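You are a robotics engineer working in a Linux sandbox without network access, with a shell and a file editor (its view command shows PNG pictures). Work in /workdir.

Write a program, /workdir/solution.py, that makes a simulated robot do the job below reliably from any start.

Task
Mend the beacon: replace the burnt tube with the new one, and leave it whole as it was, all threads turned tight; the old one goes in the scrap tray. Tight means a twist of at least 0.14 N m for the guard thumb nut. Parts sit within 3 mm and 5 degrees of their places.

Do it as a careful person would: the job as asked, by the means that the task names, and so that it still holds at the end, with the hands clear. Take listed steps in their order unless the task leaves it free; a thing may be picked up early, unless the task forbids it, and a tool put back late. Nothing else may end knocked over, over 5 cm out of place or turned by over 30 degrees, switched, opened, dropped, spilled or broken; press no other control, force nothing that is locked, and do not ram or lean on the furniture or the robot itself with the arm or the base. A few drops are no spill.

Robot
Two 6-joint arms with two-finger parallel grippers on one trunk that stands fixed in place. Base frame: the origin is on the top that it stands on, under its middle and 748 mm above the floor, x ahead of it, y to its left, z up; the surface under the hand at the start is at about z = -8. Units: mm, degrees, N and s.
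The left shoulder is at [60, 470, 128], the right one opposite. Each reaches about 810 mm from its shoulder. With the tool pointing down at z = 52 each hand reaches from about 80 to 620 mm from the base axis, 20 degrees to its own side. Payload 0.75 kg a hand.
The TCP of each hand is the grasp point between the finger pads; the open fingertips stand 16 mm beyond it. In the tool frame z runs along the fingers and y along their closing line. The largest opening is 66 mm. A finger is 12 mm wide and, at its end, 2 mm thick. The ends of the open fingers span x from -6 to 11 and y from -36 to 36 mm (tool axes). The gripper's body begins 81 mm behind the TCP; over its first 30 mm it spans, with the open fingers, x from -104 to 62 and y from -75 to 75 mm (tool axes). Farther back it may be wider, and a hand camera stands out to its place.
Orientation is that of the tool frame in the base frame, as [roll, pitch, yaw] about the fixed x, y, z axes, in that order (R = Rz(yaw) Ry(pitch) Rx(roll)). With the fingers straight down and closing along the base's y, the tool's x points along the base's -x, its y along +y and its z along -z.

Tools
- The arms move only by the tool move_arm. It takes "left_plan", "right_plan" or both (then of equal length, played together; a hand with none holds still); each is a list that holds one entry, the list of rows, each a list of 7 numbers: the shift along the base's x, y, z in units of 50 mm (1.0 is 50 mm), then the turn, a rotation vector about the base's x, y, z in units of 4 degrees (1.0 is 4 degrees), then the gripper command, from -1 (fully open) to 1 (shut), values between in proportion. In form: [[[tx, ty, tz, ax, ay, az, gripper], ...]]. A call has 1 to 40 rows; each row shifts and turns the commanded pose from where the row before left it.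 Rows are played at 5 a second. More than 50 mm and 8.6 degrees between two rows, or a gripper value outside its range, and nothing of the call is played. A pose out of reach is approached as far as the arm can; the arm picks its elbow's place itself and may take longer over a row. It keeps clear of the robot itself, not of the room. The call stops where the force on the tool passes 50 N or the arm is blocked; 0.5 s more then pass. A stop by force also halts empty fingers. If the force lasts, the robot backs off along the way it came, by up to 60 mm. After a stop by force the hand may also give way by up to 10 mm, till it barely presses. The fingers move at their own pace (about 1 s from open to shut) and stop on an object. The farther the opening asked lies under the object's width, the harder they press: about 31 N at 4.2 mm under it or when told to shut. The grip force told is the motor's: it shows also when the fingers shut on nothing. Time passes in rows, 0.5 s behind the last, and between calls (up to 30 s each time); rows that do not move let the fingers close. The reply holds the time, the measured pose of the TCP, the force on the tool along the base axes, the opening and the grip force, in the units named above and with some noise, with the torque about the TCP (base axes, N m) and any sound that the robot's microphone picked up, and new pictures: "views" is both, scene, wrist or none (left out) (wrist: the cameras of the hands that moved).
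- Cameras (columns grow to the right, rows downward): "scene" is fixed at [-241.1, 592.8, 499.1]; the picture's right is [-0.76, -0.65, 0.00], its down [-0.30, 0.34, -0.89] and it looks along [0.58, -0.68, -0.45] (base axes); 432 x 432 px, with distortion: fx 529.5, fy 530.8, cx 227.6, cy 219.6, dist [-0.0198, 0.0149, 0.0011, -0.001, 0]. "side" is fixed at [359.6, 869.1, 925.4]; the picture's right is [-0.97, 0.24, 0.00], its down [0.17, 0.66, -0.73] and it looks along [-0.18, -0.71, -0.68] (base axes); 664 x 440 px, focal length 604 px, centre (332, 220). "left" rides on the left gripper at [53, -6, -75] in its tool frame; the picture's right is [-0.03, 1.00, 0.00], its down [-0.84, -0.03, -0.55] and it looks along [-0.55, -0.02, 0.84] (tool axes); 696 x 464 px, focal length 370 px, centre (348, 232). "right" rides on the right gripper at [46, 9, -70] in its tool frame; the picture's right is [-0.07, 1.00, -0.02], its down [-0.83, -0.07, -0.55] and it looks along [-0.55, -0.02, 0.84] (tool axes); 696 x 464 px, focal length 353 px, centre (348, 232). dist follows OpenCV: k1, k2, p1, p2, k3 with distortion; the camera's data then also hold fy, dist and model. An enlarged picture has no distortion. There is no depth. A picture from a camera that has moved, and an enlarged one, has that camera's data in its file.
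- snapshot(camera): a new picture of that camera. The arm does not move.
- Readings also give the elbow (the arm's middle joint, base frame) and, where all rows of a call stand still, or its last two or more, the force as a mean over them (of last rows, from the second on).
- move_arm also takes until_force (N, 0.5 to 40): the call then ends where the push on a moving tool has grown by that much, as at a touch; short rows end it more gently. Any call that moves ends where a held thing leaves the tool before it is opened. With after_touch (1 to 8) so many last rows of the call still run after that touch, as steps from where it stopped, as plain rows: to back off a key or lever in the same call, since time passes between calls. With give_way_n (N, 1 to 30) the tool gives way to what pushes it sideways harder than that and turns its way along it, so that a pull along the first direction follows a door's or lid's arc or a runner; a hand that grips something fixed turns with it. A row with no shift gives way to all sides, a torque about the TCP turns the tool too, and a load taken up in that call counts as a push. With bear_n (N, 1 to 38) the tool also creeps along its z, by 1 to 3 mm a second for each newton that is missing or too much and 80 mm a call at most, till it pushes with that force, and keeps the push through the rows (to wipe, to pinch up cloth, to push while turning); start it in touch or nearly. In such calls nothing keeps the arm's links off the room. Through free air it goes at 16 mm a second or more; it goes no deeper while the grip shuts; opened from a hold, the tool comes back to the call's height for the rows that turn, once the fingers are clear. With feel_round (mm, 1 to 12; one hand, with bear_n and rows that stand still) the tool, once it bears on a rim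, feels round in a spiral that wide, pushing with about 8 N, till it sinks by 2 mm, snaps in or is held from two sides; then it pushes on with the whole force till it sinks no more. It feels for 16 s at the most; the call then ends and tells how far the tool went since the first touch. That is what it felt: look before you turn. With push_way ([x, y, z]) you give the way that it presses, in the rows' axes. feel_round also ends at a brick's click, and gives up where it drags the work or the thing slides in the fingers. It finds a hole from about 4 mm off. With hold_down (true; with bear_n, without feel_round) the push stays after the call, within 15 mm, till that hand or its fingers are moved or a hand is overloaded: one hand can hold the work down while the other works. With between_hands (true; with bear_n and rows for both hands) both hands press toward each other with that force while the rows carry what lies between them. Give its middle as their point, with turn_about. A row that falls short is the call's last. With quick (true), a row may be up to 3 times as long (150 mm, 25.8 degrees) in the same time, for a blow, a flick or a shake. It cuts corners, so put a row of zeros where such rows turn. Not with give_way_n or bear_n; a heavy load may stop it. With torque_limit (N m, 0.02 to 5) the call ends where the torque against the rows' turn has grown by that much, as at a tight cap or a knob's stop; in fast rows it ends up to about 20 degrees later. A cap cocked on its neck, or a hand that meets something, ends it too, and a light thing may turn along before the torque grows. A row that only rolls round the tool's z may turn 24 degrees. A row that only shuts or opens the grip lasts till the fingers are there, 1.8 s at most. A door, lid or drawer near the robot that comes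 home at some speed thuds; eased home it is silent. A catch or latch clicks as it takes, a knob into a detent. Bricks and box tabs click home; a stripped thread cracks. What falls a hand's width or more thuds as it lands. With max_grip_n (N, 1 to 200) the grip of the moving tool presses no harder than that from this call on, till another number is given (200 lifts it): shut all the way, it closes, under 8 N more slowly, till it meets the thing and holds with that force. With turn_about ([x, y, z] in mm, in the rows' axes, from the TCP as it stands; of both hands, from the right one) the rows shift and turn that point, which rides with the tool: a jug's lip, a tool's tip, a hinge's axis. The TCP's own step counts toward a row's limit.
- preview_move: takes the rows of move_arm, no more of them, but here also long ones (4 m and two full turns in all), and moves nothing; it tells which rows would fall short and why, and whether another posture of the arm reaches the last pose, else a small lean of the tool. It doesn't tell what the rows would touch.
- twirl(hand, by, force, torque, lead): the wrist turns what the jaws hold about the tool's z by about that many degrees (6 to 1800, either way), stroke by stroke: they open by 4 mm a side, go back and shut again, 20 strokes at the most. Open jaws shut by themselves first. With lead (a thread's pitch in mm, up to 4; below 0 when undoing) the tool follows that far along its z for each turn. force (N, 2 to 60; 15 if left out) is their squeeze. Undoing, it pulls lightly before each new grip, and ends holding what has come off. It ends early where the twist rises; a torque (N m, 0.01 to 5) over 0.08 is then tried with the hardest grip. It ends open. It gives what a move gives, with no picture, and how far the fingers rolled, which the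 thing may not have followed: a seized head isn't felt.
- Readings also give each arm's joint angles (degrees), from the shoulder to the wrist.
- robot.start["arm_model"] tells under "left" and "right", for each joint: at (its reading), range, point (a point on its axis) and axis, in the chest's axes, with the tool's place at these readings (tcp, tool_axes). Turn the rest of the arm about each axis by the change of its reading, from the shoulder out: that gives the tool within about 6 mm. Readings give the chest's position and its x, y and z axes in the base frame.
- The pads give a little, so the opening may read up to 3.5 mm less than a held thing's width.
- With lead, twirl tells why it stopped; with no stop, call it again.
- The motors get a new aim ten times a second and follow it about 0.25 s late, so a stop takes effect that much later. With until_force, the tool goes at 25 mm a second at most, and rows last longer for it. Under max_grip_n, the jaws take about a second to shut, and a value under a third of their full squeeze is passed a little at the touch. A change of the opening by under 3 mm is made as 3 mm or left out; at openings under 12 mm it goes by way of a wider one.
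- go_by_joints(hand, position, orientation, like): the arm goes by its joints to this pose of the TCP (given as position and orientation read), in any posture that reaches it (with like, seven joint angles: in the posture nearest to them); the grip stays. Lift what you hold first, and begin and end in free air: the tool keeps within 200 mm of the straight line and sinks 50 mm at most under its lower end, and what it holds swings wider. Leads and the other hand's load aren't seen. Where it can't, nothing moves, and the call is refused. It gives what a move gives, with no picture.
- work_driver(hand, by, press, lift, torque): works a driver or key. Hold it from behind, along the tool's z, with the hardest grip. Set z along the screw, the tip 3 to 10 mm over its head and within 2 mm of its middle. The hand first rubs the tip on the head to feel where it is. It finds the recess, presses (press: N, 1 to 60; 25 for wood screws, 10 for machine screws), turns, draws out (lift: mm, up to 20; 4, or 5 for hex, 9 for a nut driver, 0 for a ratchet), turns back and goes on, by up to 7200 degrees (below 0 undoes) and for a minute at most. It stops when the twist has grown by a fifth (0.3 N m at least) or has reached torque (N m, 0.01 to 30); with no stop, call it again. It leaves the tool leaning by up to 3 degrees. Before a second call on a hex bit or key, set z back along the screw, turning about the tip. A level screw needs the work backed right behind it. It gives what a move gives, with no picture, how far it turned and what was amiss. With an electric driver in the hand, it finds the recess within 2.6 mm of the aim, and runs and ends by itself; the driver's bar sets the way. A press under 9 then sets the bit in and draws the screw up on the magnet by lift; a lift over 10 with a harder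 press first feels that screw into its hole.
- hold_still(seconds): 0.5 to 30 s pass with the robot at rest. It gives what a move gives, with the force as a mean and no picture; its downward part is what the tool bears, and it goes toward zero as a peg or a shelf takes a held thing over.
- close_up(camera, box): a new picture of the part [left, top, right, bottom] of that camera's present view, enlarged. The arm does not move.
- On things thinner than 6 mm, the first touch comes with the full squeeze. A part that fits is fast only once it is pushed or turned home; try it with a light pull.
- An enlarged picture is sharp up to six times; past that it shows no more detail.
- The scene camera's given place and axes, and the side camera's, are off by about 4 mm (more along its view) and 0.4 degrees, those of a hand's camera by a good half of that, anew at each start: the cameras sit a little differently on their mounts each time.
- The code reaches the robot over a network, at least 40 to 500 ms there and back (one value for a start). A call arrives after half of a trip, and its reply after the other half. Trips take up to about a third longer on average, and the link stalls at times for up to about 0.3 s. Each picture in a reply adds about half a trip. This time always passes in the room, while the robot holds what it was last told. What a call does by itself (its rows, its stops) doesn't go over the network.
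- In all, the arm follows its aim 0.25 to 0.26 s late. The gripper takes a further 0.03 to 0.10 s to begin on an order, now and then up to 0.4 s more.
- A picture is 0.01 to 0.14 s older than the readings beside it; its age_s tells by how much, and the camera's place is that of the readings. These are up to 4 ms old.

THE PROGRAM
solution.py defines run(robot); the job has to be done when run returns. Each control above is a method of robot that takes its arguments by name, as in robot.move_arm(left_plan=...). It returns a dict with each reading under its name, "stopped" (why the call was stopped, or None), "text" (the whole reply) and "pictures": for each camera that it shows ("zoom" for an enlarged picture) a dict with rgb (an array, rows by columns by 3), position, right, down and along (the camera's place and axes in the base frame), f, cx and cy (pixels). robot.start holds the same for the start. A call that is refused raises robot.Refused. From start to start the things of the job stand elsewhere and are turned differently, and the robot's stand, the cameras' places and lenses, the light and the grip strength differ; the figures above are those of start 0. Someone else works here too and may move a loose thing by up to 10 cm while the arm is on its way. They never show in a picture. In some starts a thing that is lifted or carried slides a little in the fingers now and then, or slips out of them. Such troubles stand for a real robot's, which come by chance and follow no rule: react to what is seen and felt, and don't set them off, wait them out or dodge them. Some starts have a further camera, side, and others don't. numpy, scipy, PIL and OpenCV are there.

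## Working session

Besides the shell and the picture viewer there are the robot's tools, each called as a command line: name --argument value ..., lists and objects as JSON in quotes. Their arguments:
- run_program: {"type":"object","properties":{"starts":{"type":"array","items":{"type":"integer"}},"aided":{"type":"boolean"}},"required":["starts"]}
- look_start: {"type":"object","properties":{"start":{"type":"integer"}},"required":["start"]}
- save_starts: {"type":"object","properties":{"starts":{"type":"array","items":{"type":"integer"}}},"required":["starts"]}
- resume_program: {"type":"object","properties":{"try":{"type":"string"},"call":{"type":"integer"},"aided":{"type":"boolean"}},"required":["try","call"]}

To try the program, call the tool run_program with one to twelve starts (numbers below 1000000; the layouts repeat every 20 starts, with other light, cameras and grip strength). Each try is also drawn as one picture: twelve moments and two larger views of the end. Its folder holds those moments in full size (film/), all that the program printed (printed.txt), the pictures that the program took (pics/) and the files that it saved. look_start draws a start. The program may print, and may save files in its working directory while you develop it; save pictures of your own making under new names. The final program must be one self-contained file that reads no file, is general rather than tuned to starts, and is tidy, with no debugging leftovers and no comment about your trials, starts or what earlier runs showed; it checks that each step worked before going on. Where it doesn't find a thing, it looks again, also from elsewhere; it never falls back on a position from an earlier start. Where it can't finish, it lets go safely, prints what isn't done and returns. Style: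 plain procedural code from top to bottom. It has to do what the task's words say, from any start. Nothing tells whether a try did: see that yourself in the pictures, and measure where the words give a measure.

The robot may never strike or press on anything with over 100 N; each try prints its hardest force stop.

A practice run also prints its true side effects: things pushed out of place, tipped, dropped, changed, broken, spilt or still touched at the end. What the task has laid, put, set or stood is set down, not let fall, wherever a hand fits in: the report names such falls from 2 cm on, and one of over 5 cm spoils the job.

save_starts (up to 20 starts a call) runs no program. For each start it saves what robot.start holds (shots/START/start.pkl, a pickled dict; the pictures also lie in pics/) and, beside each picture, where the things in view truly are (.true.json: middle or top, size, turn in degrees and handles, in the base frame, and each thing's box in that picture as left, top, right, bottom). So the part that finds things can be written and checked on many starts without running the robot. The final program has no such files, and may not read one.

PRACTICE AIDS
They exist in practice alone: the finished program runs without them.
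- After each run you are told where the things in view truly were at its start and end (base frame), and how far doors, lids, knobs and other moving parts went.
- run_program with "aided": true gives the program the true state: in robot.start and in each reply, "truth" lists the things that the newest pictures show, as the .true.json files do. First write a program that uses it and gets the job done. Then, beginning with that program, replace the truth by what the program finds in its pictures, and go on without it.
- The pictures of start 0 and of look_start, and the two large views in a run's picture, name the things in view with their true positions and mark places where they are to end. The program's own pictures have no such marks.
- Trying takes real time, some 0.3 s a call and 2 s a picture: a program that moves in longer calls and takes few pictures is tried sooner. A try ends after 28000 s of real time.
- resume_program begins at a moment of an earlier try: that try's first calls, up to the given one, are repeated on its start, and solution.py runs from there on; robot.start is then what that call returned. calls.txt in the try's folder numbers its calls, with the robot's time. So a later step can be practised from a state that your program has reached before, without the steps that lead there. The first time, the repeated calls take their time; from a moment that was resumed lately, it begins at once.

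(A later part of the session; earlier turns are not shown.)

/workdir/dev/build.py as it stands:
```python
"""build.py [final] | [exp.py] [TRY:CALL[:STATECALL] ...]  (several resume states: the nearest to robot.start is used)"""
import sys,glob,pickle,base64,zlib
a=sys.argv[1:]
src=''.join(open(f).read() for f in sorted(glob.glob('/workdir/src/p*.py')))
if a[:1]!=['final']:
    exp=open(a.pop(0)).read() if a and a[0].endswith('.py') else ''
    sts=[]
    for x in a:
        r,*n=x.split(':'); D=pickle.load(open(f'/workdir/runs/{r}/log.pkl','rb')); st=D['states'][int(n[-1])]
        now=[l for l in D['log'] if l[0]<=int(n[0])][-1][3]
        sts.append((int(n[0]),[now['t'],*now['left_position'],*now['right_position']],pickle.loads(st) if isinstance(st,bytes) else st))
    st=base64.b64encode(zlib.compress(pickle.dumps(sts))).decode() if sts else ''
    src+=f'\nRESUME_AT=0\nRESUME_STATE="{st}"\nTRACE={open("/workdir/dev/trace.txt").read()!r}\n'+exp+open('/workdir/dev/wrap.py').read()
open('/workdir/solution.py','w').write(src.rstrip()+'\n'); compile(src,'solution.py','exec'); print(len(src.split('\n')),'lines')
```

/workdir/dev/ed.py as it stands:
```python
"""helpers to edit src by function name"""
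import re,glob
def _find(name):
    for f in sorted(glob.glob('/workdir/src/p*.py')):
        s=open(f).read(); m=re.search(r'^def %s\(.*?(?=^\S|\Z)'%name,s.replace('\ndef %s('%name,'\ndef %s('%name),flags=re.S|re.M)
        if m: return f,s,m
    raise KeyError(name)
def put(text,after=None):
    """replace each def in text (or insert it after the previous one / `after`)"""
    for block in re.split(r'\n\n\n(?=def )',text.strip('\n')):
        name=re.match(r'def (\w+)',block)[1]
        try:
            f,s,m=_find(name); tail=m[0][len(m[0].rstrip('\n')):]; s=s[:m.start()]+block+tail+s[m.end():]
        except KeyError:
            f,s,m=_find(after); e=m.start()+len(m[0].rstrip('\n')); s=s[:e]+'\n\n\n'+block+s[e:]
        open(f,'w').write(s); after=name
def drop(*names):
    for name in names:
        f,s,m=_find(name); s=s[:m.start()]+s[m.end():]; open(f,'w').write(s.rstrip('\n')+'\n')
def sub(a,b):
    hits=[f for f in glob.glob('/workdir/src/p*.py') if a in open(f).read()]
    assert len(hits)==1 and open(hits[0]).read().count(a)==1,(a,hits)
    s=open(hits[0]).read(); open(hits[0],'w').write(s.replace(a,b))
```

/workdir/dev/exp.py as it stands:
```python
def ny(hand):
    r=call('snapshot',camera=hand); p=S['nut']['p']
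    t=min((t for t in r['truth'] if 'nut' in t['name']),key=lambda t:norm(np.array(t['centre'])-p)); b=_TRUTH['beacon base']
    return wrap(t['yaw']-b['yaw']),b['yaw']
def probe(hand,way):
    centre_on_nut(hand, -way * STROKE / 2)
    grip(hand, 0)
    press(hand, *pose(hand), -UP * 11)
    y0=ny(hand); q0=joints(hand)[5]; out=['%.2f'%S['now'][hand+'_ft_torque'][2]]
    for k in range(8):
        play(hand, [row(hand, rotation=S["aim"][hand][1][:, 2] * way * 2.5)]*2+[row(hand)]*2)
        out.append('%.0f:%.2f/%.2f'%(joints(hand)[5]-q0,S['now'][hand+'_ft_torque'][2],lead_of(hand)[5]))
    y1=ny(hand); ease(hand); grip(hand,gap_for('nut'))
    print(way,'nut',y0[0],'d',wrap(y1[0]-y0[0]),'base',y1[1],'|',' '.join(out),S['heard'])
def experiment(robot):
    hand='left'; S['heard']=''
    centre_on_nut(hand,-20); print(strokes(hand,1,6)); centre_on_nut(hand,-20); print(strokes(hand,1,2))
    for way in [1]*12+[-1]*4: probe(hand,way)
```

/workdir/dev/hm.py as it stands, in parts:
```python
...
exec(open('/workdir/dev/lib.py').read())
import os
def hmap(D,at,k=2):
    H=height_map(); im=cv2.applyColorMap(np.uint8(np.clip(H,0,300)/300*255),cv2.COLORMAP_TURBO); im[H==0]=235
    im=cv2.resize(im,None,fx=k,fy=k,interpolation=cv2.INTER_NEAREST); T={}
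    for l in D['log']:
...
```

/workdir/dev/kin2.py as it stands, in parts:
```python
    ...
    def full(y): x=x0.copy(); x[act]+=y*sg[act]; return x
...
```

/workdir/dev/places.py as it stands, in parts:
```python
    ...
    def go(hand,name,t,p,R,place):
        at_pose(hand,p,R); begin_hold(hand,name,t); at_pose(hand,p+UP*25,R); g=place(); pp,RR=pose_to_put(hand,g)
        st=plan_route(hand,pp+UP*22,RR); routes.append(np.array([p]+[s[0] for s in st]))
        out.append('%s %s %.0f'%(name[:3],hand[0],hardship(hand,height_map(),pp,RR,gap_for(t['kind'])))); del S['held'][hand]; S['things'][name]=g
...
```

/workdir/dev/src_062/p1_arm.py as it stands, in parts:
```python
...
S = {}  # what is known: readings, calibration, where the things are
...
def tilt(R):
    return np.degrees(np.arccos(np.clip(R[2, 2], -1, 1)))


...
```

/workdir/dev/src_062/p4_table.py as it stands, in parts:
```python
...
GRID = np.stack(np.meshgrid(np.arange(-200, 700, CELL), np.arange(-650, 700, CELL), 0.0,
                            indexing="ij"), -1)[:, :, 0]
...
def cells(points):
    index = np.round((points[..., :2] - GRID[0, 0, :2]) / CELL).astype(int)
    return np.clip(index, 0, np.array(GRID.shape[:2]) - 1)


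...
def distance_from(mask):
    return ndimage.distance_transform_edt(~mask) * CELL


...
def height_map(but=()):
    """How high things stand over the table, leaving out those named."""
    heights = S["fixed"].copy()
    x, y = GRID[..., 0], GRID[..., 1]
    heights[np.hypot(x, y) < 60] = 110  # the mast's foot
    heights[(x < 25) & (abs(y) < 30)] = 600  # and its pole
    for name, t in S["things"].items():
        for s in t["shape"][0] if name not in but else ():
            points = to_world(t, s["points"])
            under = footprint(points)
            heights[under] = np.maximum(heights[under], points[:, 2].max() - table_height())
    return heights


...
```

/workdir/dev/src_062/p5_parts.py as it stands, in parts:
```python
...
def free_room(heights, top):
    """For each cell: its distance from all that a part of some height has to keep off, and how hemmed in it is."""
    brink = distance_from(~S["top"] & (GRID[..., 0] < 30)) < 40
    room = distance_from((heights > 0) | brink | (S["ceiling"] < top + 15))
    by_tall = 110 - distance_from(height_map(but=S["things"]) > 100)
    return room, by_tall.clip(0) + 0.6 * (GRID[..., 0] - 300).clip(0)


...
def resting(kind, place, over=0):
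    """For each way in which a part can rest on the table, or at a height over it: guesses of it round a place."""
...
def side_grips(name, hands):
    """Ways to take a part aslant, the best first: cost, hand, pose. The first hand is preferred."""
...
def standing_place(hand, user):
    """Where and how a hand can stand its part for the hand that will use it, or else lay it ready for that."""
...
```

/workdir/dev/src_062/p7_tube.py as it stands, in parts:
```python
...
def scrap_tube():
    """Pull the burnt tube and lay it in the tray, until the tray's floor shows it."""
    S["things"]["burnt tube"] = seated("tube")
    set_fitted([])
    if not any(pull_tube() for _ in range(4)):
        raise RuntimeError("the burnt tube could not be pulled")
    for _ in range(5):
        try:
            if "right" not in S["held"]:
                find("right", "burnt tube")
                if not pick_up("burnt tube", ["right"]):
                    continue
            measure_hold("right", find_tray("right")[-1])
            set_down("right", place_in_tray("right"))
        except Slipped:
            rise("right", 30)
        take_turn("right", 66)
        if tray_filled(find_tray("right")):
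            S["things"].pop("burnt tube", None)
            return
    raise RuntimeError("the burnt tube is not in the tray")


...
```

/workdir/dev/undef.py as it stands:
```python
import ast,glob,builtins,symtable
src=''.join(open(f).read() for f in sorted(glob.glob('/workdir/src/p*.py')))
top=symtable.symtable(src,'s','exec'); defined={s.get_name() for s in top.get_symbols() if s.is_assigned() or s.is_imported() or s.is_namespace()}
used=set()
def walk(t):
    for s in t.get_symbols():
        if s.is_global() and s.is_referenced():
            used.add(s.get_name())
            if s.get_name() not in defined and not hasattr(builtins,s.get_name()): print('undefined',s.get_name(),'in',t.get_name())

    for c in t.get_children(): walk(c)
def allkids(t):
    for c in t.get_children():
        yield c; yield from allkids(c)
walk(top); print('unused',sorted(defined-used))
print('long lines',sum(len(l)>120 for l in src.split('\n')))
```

View /workdir/dev/t.png

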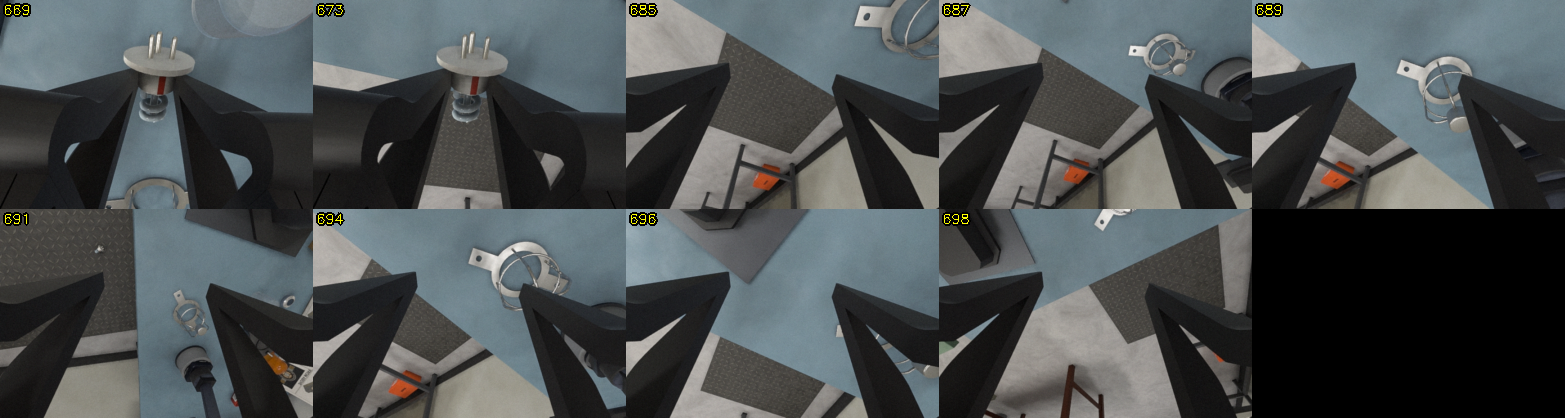

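```bash
cd /workdir; ls -la runs/*/log.pkl | awk '{print $5/1e6,$9}' | sed 's/runs.//; s/.log.pkl//' | tr '\n' ';' | cut -c1-2500; echo; sed -n '/^def strain/,/^$/p' src/p1_arm.py;  sed -n '/^def overreach/,/^$/p' src/p1_arm.py; cat dev/places.py | head -40; cat dev/mover.py | head -20
```

```text
0.156184 005_start16;0.264866 007_start16;0.254235 007_start5;25.7538 008_start16;25.7252 008_start2;8.47096 009_start16;7.1529 010_start16;5.39946 011_start16;8.91434 012_start16;18.8918 013_start16;29.54 014_start16;10.1507 015_start16;11.7406 016_start1;11.7373 016_start10;11.7363 016_start14;11.7401 016_start16;11.7399 016_start2;11.7372 016_start3;22.1586 017_start1;22.1744 017_start14;22.23 017_start17;22.186 017_start2;28.5429 018_start14;37.4601 019_start2;12.7211 021_start2;7.92693 022_start14;15.0303 023_start14;11.9868 024_start14;19.011 026_start14;14.9961 027_start14;10.927 028_start14;24.0324 029_start14;24.1503 030_start1;32.2366 030_start2;11.0052 031_start1;3.43896 032_start1;28.4723 033_start0;35.2366 033_start1;32.5206 033_start3;13.4665 035_start20;16.682 035_start21;18.3581 035_start22;13.7219 035_start23;17.2048 035_start24;15.8998 035_start25;14.5096 035_start27;17.9157 035_start30;15.7667 035_start34;15.5605 035_start35;15.8153 035_start36;14.2208 035_start38;40.4969 036_start30;1.01004 037_start24;1.03094 038_start24;2.92407 039_start30;0.950374 040_start30;9.62059 042_start24;10.6056 043_start24;34.3764 044_start26;34.7065 045_start55;14.6148 045_start56;1.06501 047_start76;1.02751 048_start62;1.04702 049_start60;39.7662 051_start104;27.0078 051_start107;38.0904 052_start91;15.8249 056_start151;14.6771 060_start1;17.4198 060_start11;15.4389 060_start13;33.711 060_start15;28.9441 060_start17;14.6674 060_start2;29.6286 060_start3;15.4933 060_start4;16.5533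 060_start5;19.6467 060_start6;28.9773 060_start7;14.1475 060_start9;14.4832 061_start10;12.9112 061_start12;12.1936 061_start14;14.3346 061_start15;13.494 061_start17;13.9937 061_start19;14.0516 061_start3;13.0948 061_start4;15.8296 061_start7;13.3797 061_start8;

def strain(hand, p, R):
    """How far a pose lies outside the arm's easy reach; 0 inside it."""
    q = joints_for(hand, p, R)
    arm = np.linspace(SHOULDER[hand], p - R[:, 2] * WRIST_TO_TCP, 25)
    by_mast = max(0, 78 - norm(arm[:, :2] - [-10, 0]).min())
    return abs(q - np.clip(q, JOINT_LOW[hand], JOINT_HIGH)).sum() + norm(overreach(hand, p, R)) + by_mast

def overreach(hand, p, R):
    """The vector by which a pose is too far from the shoulder."""
    wrist = p - R[:, 2] * WRIST_TO_TCP - SHOULDER[hand]
    return unit(wrist) * max(0, norm(wrist) - 597)

"""places.py RUN...: simulate where everything would be parked with the present code -> dev/t.png"""
__name__='x'
exec(open('/workdir/dev/hm.py').read())
def at_pose(hand,p,R):
    q=joints_for(hand,p,R); pp,RR=chain(hand,q)[:2]
    S['now']=dict(S['now'],**{hand+'_position':pp,hand+'_orientation':Rotation.from_matrix(RR).as_euler('xyz',degrees=True),hand+'_width':30})
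ims=[]
for r in sys.argv[1:]:
    D=load(r,None); at=min(k for k,s in D['states'].items() if 'tray' in s['things'])
    S.clear(); S.update(D['states'][at]); S['now']=[l for l in D['log'] if l[0]<=at][-1][3]; S['failed']=[]
    S['base']=S['things']['base']
    carve([v for v in D['views'] if v['n']<=at]); S['ceiling'][:]=999
    tw=plan_pull(); out=['pull']
    for hand, towards in tw.items(): keep_clear(*pulling_pose(hand, towards), 56); out.append('%.0f'%hardship(hand,height_map(but=['base']),*pulling_pose(hand,towards),56))
    hands=sorted(HANDS,key=lambda h:h!=S['main']); routes=[]
    def go(hand,name,t,p,R,place):
        at_pose(hand,p,R); begin_hold(hand,name,t); at_pose(hand,p+UP*25,R); g=place(); pp,RR=pose_to_put(hand,g)
        st=plan_route(hand,pp+UP*22,RR); routes.append(np.array([p]+[s[0] for s in st]))
        out.append('%s %s %.0f'%(name[:3],hand[0],hardship(hand,height_map(),pp,RR,gap_for(t['kind'])))); del S['held'][hand]; S['things'][name]=g
    for i in range(3):
        t=S['things']['new tube']
        if tilt(t['R'])<10: break
        c,hand,p,R=side_grips('new tube',hands)[0]; out.append('(%.1f)'%c); go(hand,'new tube',t,p,R,lambda:standing_place(hand,S['main']))
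    for name,x in NUTS.items():
        hand=choose_stance(x); t=seated('nut',x); set_fitted([f for f in S['fitted'] if f!=('nut',x)]); go(hand,name,t,*nut_pose(t),lambda:parking_place(hand))
    for name in COVERS[::-1]:
        hand=S['main']; t=seated(name); set_fitted([f for f in S['fitted'] if f[0]!=name]); go(hand,name,t,*pose_to_take(t),lambda:parking_place(hand))
    print(r,' '.join(out),[n for n in COVERS if hemmed_in(S['main'],n)])
    for h in HANDS: at_pose(h,*pulling_pose(h,tw[h]))
    im=hmap(D,at); top=cv2.resize(np.uint8(S['top']),None,fx=2,fy=2,interpolation=0)[::-1,::-1]>0
    im[(im==235).all(-1)&~top]=170
    im=im[::-1,::-1].copy()
    for rt in routes: cv2.polylines(im,[((rt[:,1::-1]-GRID[0,0,1::-1])/CELL*2+1).astype(np.int32)],False,(0,0,255),1)
    ims.append(label(im[::-1,::-1][40:340,60:460].copy(),r))
tile(ims,4)
"""mover.py PREFIX..: things that moved between two sightings without having been held"""
exec(open('/workdir/dev/lib.py').read())
for pre in sys.argv[1:]:
  for r in sorted(glob.glob('/workdir/runs/%s_*'%pre)):
    try: D=pickle.load(open(r+'/log.pkl','rb'))
    except Exception: continue
    last={}
    for n,c,k,rep in D['log']:
        st=D['states'].get(n-1,{})
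        if isinstance(st,bytes): st=pickle.loads(st)
        kinds=[{'ring':'reflector'}.get(t['kind'],t['kind']) for t in st.get('held',{}).values()]
        for name in list(last):
            if any(kd in name and not(kd=='guard' and 'nut' in name) for kd in kinds): del last[name]
        if c!='snapshot': continue
        now={}
        for t in rep.get('truth') or []:
            if 'centre' in t and not any(kd in t['name'] for kd in kinds): now.setdefault(t['name'],[]).append(np.array(t['centre']))
        for name,ps in now.items():
            if 'nut' in name and len(ps)<2: continue
            if name in last:
```

```bash
cd /workdir; cat dev/hm.py | head -30; python - <<'E'
s=open('dev/places.py').read()
s=s.replace('''    print(r,' '.join(out),[n''','''    routes=[]; out=[]; marks=[]
    if 'after_pull' in globals(): after_pull()
    for name in ('new tube','guard','dome','first nut'):
        old=S['things'][name]; kind=old['kind']; out.append('|')
        S['things'][name]=resting(kind,old['p'])[1][len(r)%24]
        for i in range(3):
            t=S['things'][name]
            if tilt(t['R'])<10: break
            c,hand,p,R=side_grips(name,hands)[0]; go(hand,name,t,p,R,lambda:standing_place(hand,S['main']))
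            g=S['things'][name]['p']; out.append('%s e%d r%d'%(g[:2].astype(int),distance_from(~S['top']&(GRID[...,0]<30))[tuple(cells(g))],distance_from(height_map(but=[name])>0)[tuple(cells(g))]))
        S['things'][name]=old
    print(r,' '.join(out),[n''').replace("ims=[]","ims=[]\nimport os\nif os.environ.get('CLR'):\n    def after_pull(): S['ceiling'][:]=999")
open('dev/places2.py','w').write(s)
E
timeout 560 python dev/places2.py 035_start36 061_start19 061_start4 060_start2 060_start9 061_start15 061_start7 060_start11
```

```text
"""hm.py RUN:CALL ... : height map with truth footprints, and the last film frame -> dev/t.png"""
exec(open('/workdir/dev/lib.py').read())
import os
def hmap(D,at,k=2):
    H=height_map(); im=cv2.applyColorMap(np.uint8(np.clip(H,0,300)/300*255),cv2.COLORMAP_TURBO); im[H==0]=235
    im=cv2.resize(im,None,fx=k,fy=k,interpolation=cv2.INTER_NEAREST); T={}
    for l in D['log']:
        if l[0]<=at:
            for t in l[3].get('truth') or []: T[t['name']]=t
    px=lambda p:((p[...,1::-1]-GRID[0,0,1::-1])/CELL*k+k/2).astype(np.int32)
    for t in T.values():
        if 'centre' in t and any(w in t['name'] for w in('leaflet','bin','clock','holder')):
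            s=np.array(t['size'])/2; c=np.array(t['centre'])+[7,0,0]+(box((-1,1),(-1,1),(0,))[[0,1,3,2]]*s)@yawed(t['yaw']).T
            cv2.polylines(im,[px(c)],True,(255,0,255),1)
    for h in HANDS:
        p,R,_,pv=chain(h,joints(h)); cv2.polylines(im,[px(np.vstack([pv[1:4],p]))],False,(0,0,0),1)
        for u in px(hand_points(*pose(h),opening(h))): cv2.circle(im,tuple(int(x) for x in u),1,(0,0,0),-1)
    return im[::-1,::-1].copy()
if __name__=='__main__':
  ims=[]
  for a in sys.argv[1:]:
    r,at=a.split(':'); D=load(r,int(at)); im=label(hmap(D,int(at)),a); ims.append(im)
    if not os.environ.get('NOFILM'):
        f=cv2.imread(sorted(glob.glob('/workdir/runs/%s/film/*'%r))[-1]); ims.append(cv2.resize(f,im.shape[1::-1]))
  tile(ims,3 if os.environ.get('NOFILM') else 2)
035_start36 | new l 0 [-80 150] e114 r101 new l 0 [-80 150] e114 r101 | gua l 30 [ 20 210] e155 r93 | dom l 0 [-200  250] e125 r125 dom l 0 [-200  250] e125 r125 | fir l 0 [-160  210] e103 r81 fir l 0 [-140  210] e112 r67 []
061_start19 | new l 0 [360 330] e336 r70 new l 0 [340 330] e316 r70 | gua l 30 [340 390] e315 r120 | dom l 0 [360 350] e335 r90 | fir l 0 [340 330] e316 r70 fir l 0 [360 330] e336 r70 []
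061_start4 | new l 0 [-80 130] e98 r56 new l 0 [300  90] e278 r81 | gua l 30 [-40 190] e141 r101 | dom l 0 [280  30] e255 r80 | fir l 0 [-80 130] e98 r56 fir l 0 [-80 130] e98 r56 []
060_start2 | new l 0 [300 210] e315 r65 new l 0 [300 210] e315 r65 | gua l 30 [240 690] e215 r120 | dom l 0 [260  30] e235 r90 | fir l 0 [320 110] e301 r56 fir r 0 [160 -50] e135 r106 []
060_start9 | new l 0 [-60 170] e95 r71 new l 0 [-60 150] e99 r65 | gua l 30 [280 430] e255 r115 | dom l 0 [280 310] e260 r82 | fir l 0 [-80 110] e85 r53 fir l 0 [-80 110] e85 r53 []
061_start15 | new l 0 [-80 150] e118 r100 new l 0 [-80 150] e118 r100 | gua l 0 [-200  210] e169 r111 gua l 0 [-200  230] e150 r122 | dom l 0 [-180  190] e183 r85 dom l 0 [-180  150] e172 r80 | fir l 0 [-180  170] e191 r80 fir l 0 [-180  170] e191 r80 fir l 0 [-180  170] e191 r80 []
061_start7 | new l 0 [280 170] e283 r90 | gua l 0 [280 290] e267 r100 | dom l 0 [300 270] e292 r80 | fir l 0 [300 250] e300 r60 fir l 0 [300 250] e300 r60 []
060_start11 | new l 0 [ 20 170] e120 r73 new l 0 [ 20 170] e120 r73 | gua l 0 [300 570] e275 r125 | dom l 0 [340 530] e315 r105 dom l 0 [340 570] e315 r106 | fir l 0 [380 250] e371 r58 fir l 0 [380 250] e371 r58 fir l 0 [380 250] e371 r58 []
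```

View /workdir/dev/t.png

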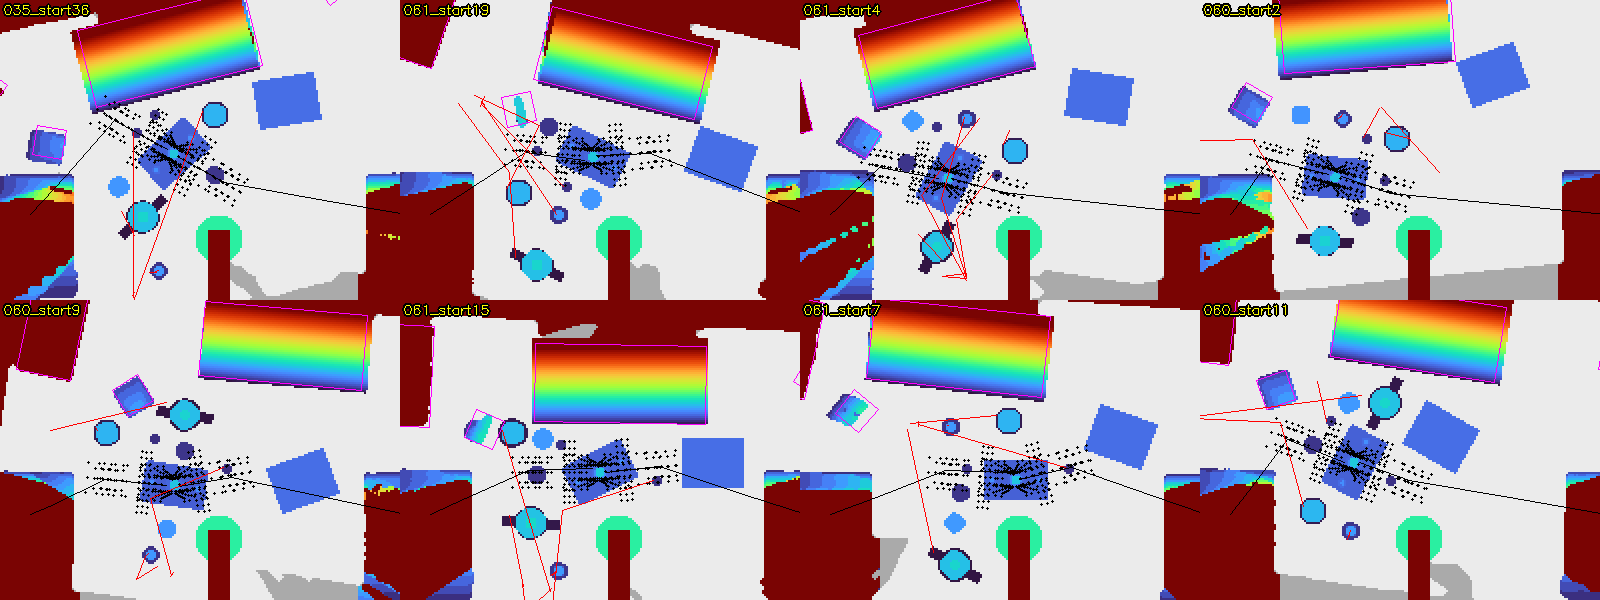

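```bash
cd /workdir; sed -n '1,/^def footprint/p' src/p4_table.py; grep -n "^def in_view" -A8 src/p3_vision.py; grep -n "^def project" -A8 src/*.py;  grep -n "^def hues" -A10 src/*.py; grep -n "^def sample" -A8 src/*.py
```

```text
# --------------------------------------------------- the table and its map

CELL = 5
GRID = np.stack(np.meshgrid(np.arange(-200, 700, CELL), np.arange(-650, 700, CELL), 0.0,
                            indexing="ij"), -1)[:, :, 0]
HOME = {"left": np.array([330.0, 380, 330]), "right": np.array([310.0, -330, 330])}


def table_height():
    return S["level"] - BASE_HEIGHT * S["size"]


def cells(points):
    index = np.round((points[..., :2] - GRID[0, 0, :2]) / CELL).astype(int)
    return np.clip(index, 0, np.array(GRID.shape[:2]) - 1)


def body(t):
    return to_world(t, np.vstack([s["points"] for s in t["shape"][0]]))


def footprint(points):
34:def in_view(view, pixels):
35-    return ((pixels > 2) & (pixels < np.array(view["image"].shape[1::-1]) - 3)).all(-1)
36-
37-
38-def sample(image, pixels):
39-    """The image's values at any array of pixels."""
40-    flat = np.zeros((pixels.size // 2048 + 1, 1024, 2), np.float32)
41-    flat.flat[:pixels.size] = pixels.clip(-9, 9999).ravel()
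42-    values = cv2.remap(image, flat, None, cv2.INTER_LINEAR, borderMode=cv2.BORDER_REPLICATE)
src/p3_vision.py:24:def project(view, points):
src/p3_vision.py-25-    seen = (points - view["C"]) @ view["R"]
src/p3_vision.py-26-    return seen[..., :2] / np.maximum(seen[..., 2:], 1e-3) * view["f"] + view["centre"]
src/p3_vision.py-27-
src/p3_vision.py-28-
src/p3_vision.py-29-def at_height(view, pixel, z):
src/p3_vision.py-30-    ray = view["R"] @ np.r_[(pixel - view["centre"]) / view["f"], 1]
src/p3_vision.py-31-    return view["C"] + ray * (z - view["C"][2]) / ray[2]
src/p3_vision.py-32-
src/p3_vision.py:47:def hues(view):
src/p3_vision.py-48-    """Red over green and green over blue, as logarithms."""
src/p3_vision.py-49-    if "hues" not in view:
src/p3_vision.py-50-        view["hues"] = -np.diff(np.log(cv2.GaussianBlur(view["image"], (0, 0), 1) + 8))
src/p3_vision.py-51-    return view["hues"]
src/p3_vision.py-52-
src/p3_vision.py-53-
src/p3_vision.py-54-def bare_table(view):
src/p3_vision.py-55-    """1 where the picture has the table's colour."""
src/p3_vision.py-56-    if "table" not in view:
src/p3_vision.py-57-        alike = norm(hues(view) - S["table hue"][view["hand"]]) < 0.085
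src/p3_vision.py:38:def sample(image, pixels):
src/p3_vision.py-39-    """The image's values at any array of pixels."""
src/p3_vision.py-40-    flat = np.zeros((pixels.size // 2048 + 1, 1024, 2), np.float32)
src/p3_vision.py-41-    flat.flat[:pixels.size] = pixels.clip(-9, 9999).ravel()
src/p3_vision.py-42-    values = cv2.remap(image, flat, None, cv2.INTER_LINEAR, borderMode=cv2.BORDER_REPLICATE)
src/p3_vision.py-43-    values = values.reshape((-1,) + image.shape[2:])[:pixels.size // 2]
src/p3_vision.py-44-    return values.reshape(pixels.shape[:-1] + image.shape[2:])
src/p3_vision.py-45-
src/p3_vision.py-46-
```

```bash
cd /workdir; python - <<'E'
import sys; sys.path.insert(0,'dev')
from ed import *
sub('''    brink = distance_from(~S["top"] & (GRID[..., 0] < 30)) < 40
''','''    x, y = GRID[..., 0], GRID[..., 1]
    brink = distance_from(~S["top"] & (x < 30) | (x < -170) | (abs(y) > 620)) < 40  # of the table or of its map
''')
sub('''by_tall.clip(0) + 0.6 * (GRID[..., 0] - 300).clip(0)''','''by_tall.clip(0) + 0.6 * abs(x - x.clip(0, 300))''')
sub('''        raise RuntimeError("the burnt tube could not be pulled")
''','''        raise RuntimeError("the burnt tube could not be pulled")
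    S["ceiling"] = np.full(GRID.shape[:2], 999.0)
''')
s=open('dev/places2.py').read()
s=s.replace("for name in ('new tube','guard','dome','first nut'):","for name,w in (('new tube',1),('guard',1),('guard',2),('guard',4)):").replace("resting(kind,old['p'])[1][len(r)%24]","resting(kind,old['p'])[w][(int(r.split('start')[1])*7+w*5)%24]").replace("    routes=[]; out=[]; marks=[]","    routes=[]; print(r,' '.join(out),[S['things'][n]['p'][:2].astype(int).tolist() for n in ('new tube','guard')]); out=[]")
s=s.replace("go(hand,name,t,p,R,lambda:standing_place(hand,S['main']))\n            g=","out.append('(%.1f sk%d cam%+.1f)'%(c,np.degrees(np.arccos(-R[:,2]@t['R'][:,2])),R[:,0]@t['R'][:,2])); go(hand,name,t,p,R,lambda:standing_place(hand,S['main']))\n            g=")
open('dev/places2.py','w').write(s)
E
nproc; for a in "035_start36 061_start19 061_start4" "060_start2 060_start9 061_start15" "061_start7 060_start11 060_start6"; do CLR=1 OMP_NUM_THREADS=1 timeout 560 python dev/places2.py $a & done; wait
```

```text
2
061_start7 pull 0 0 (1.9) new l 0 fir r 0 sec l 0 gua l 0 dom l 0 len l 0 rin l 0 [[280, 170], [10, 175]]
061_start7 | (1.8 sk90 cam-1.0) new l 0 [260 150] e257 r76 (0.5 sk55 cam-0.8) new l 0 [260 130] e249 r75 | (0.7 sk90 cam-1.0) gua l 1 [  80 -170] e138 r93 | (0.6 sk90 cam-1.0) gua l 1 [  80 -170] e138 r93 | (5.4 sk90 cam-1.0) gua l 1 [  80 -170] e138 r93 []
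060_start11 pull 0 0 (1.6) new l 0 (0.5) new l 0 fir l 0 sec l 0 gua l 0 dom l 0 len l 0 rin l 0 [[20, 170], [340, 85]]
060_start11 | (1.6 sk90 cam-1.0) new l 0 [ 20 170] e120 r73 (0.5 sk55 cam-0.8) new l 0 [ 20 170] e120 r73 | (28.8 sk90 cam-1.0) gua l 0 [300 490] e275 r112 | (2.3 sk90 cam-1.0) gua l 0 [300 490] e275 r112 | (13.3 sk90 cam+1.0) gua r 30 [  80 -170] e129 r116 []
060_start6 pull 0 0 (1.4) new l 0 fir r 0 sec l 0 gua l 0 dom l 0 len l 0 rin l 0 [[20, 170], [310, 310]]
060_start6 | (2.6 sk90 cam+1.0) new l 0 [  0 170] e120 r66 (0.5 sk55 cam-0.8) new l 0 [  0 170] e120 r66 | (0.9 sk90 cam-1.0) gua l 0 [300 330] e277 r107 | (0.3 sk70 cam-0.9) gua l 0 [300 330] e277 r107 | (4.4 sk90 cam-1.0) gua l 0 [300 330] e277 r107 []
060_start2 pull 0 0 (1.6) new l 0 (0.5) new l 0 fir l 0 sec l 0 gua l 0 dom l 0 len l 0 rin l 0 [[300, 190], [-5, 235]]
060_start2 | (1.6 sk90 cam-1.0) new l 0 [300 210] e315 r65 (0.5 sk54 cam-0.8) new l 0 [300 210] e315 r65 | (0.2 sk90 cam-1.0) gua l 0 [160 -70] e138 r116 | (0.1 sk90 cam-1.0) gua l 0 [160 -70] e138 r116 | (29.9 sk89 cam+1.0) gua l 30 [160 -50] e135 r106 []
060_start9 pull 0 0 (2.1) new l 0 (0.5) new l 0 fir r 0 sec l 0 gua l 0 dom l 0 len l 0 rin l 0 [[300, 110], [-35, 175]]
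060_start9 | (1.8 sk90 cam-1.0) new l 0 [320 110] e302 r58 (0.5 sk54 cam-0.8) new l 0 [320 110] e302 r58 | (0.2 sk90 cam-1.0) gua l 0 [-20 190] e131 r111 | (7.6 sk90 cam-1.0) gua l 0 [-20 190] e131 r111 | (29.9 sk90 cam+1.0) gua l 30 [-20 190] e131 r111 []
061_start15 pull 0 1 (1.6) new l 0 (0.5) new l 0 fir r 0 sec l 0 gua l 0 dom l 0 len l 0 rin l 0 [[0, 170], [385, 325]]
061_start15 | (1.4 sk45 cam+0.7) new l 0 [  0 170] e115 r70 | (30.0 sk90 cam+1.0) gua l 30 [420 350] e395 r111 | (29.3 sk90 cam-1.0) gua l 6 [420 350] e395 r111 | (37.9 sk90 cam-1.0) gua l 6 [420 350] e395 r111 []
035_start36 pull 0 0 (1.6) new l 0 (0.5) new l 0 fir l 0 sec l 0 gua l 0 dom l 0 len l 0 rin l 0 [[60, 150], [325, 10]]
035_start36 | (0.5 sk55 cam-0.8) new l 0 [ 60 150] e111 r65 | (25.9 sk90 cam+1.0) gua l 30 [-40 210] e151 r97 | (3.1 sk80 cam-1.0) gua r 7 [-20 230] e135 r95 | (34.3 sk90 cam+1.0) gua l 30 [-40 210] e151 r97 []
061_start19 pull 0 0 (1.8) new l 0 (0.5) new l 0 fir l 0 sec l 0 gua l 0 dom l 0 len l 0 rin l 0 [[60, 150], [325, 340]]
061_start19 | (0.5 sk54 cam-0.8) new l 0 [ 40 170] e122 r77 | (1.2 sk70 cam+0.9) gua l 0 [340 390] e315 r120 | (16.1 sk90 cam+1.0) gua l 30 [340 390] e315 r120 | (30.2 sk89 cam+1.0) gua l 0 [340 390] e315 r120 (0.2 sk90 cam-1.0) gua l 0 [340 390] e315 r120 []
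061_start4 pull 0 0 (1.6) new l 0 (0.5) new l 0 fir l 0 sec l 0 gua l 0 dom l 0 len l 0 rin l 0 [[300, 130], [-5, 220]]
061_start4 | (1.9 sk90 cam+1.0) new l 0 [320 150] e313 r52 (0.5 sk55 cam-0.8) new l 0 [300  90] e278 r81 | (8.4 sk90 cam+1.0) gua l 30 [-40 190] e141 r101 | (0.6 sk90 cam-1.0) gua l 0 [-40 190] e141 r101 | (15.5 sk89 cam+1.0) gua r 30 [-40 190] e141 r101 []
```

```bash
cd /workdir && python dev/build.py final && python dev/undef.py; wc -l solution.py; diff -r src dev/src_062 | head -60
```

```text
2250 lines
unused ['bar', 'run']
long lines 0
2249 solution.py
diff -r src/p5_parts.py dev/src_062/p5_parts.py
171,172c171
<     x, y = GRID[..., 0], GRID[..., 1]
<     brink = distance_from(~S["top"] & (x < 30) | (x < -170) | (abs(y) > 620)) < 40  # of the table or of its map
---
>     brink = distance_from(~S["top"] & (GRID[..., 0] < 30)) < 40
175c174
<     return room, by_tall.clip(0) + 0.6 * abs(x - x.clip(0, 300))
---
>     return room, by_tall.clip(0) + 0.6 * (GRID[..., 0] - 300).clip(0)
diff -r src/p7_tube.py dev/src_062/p7_tube.py
132d131
<     S["ceiling"] = np.full(GRID.shape[:2], 999.0)
```

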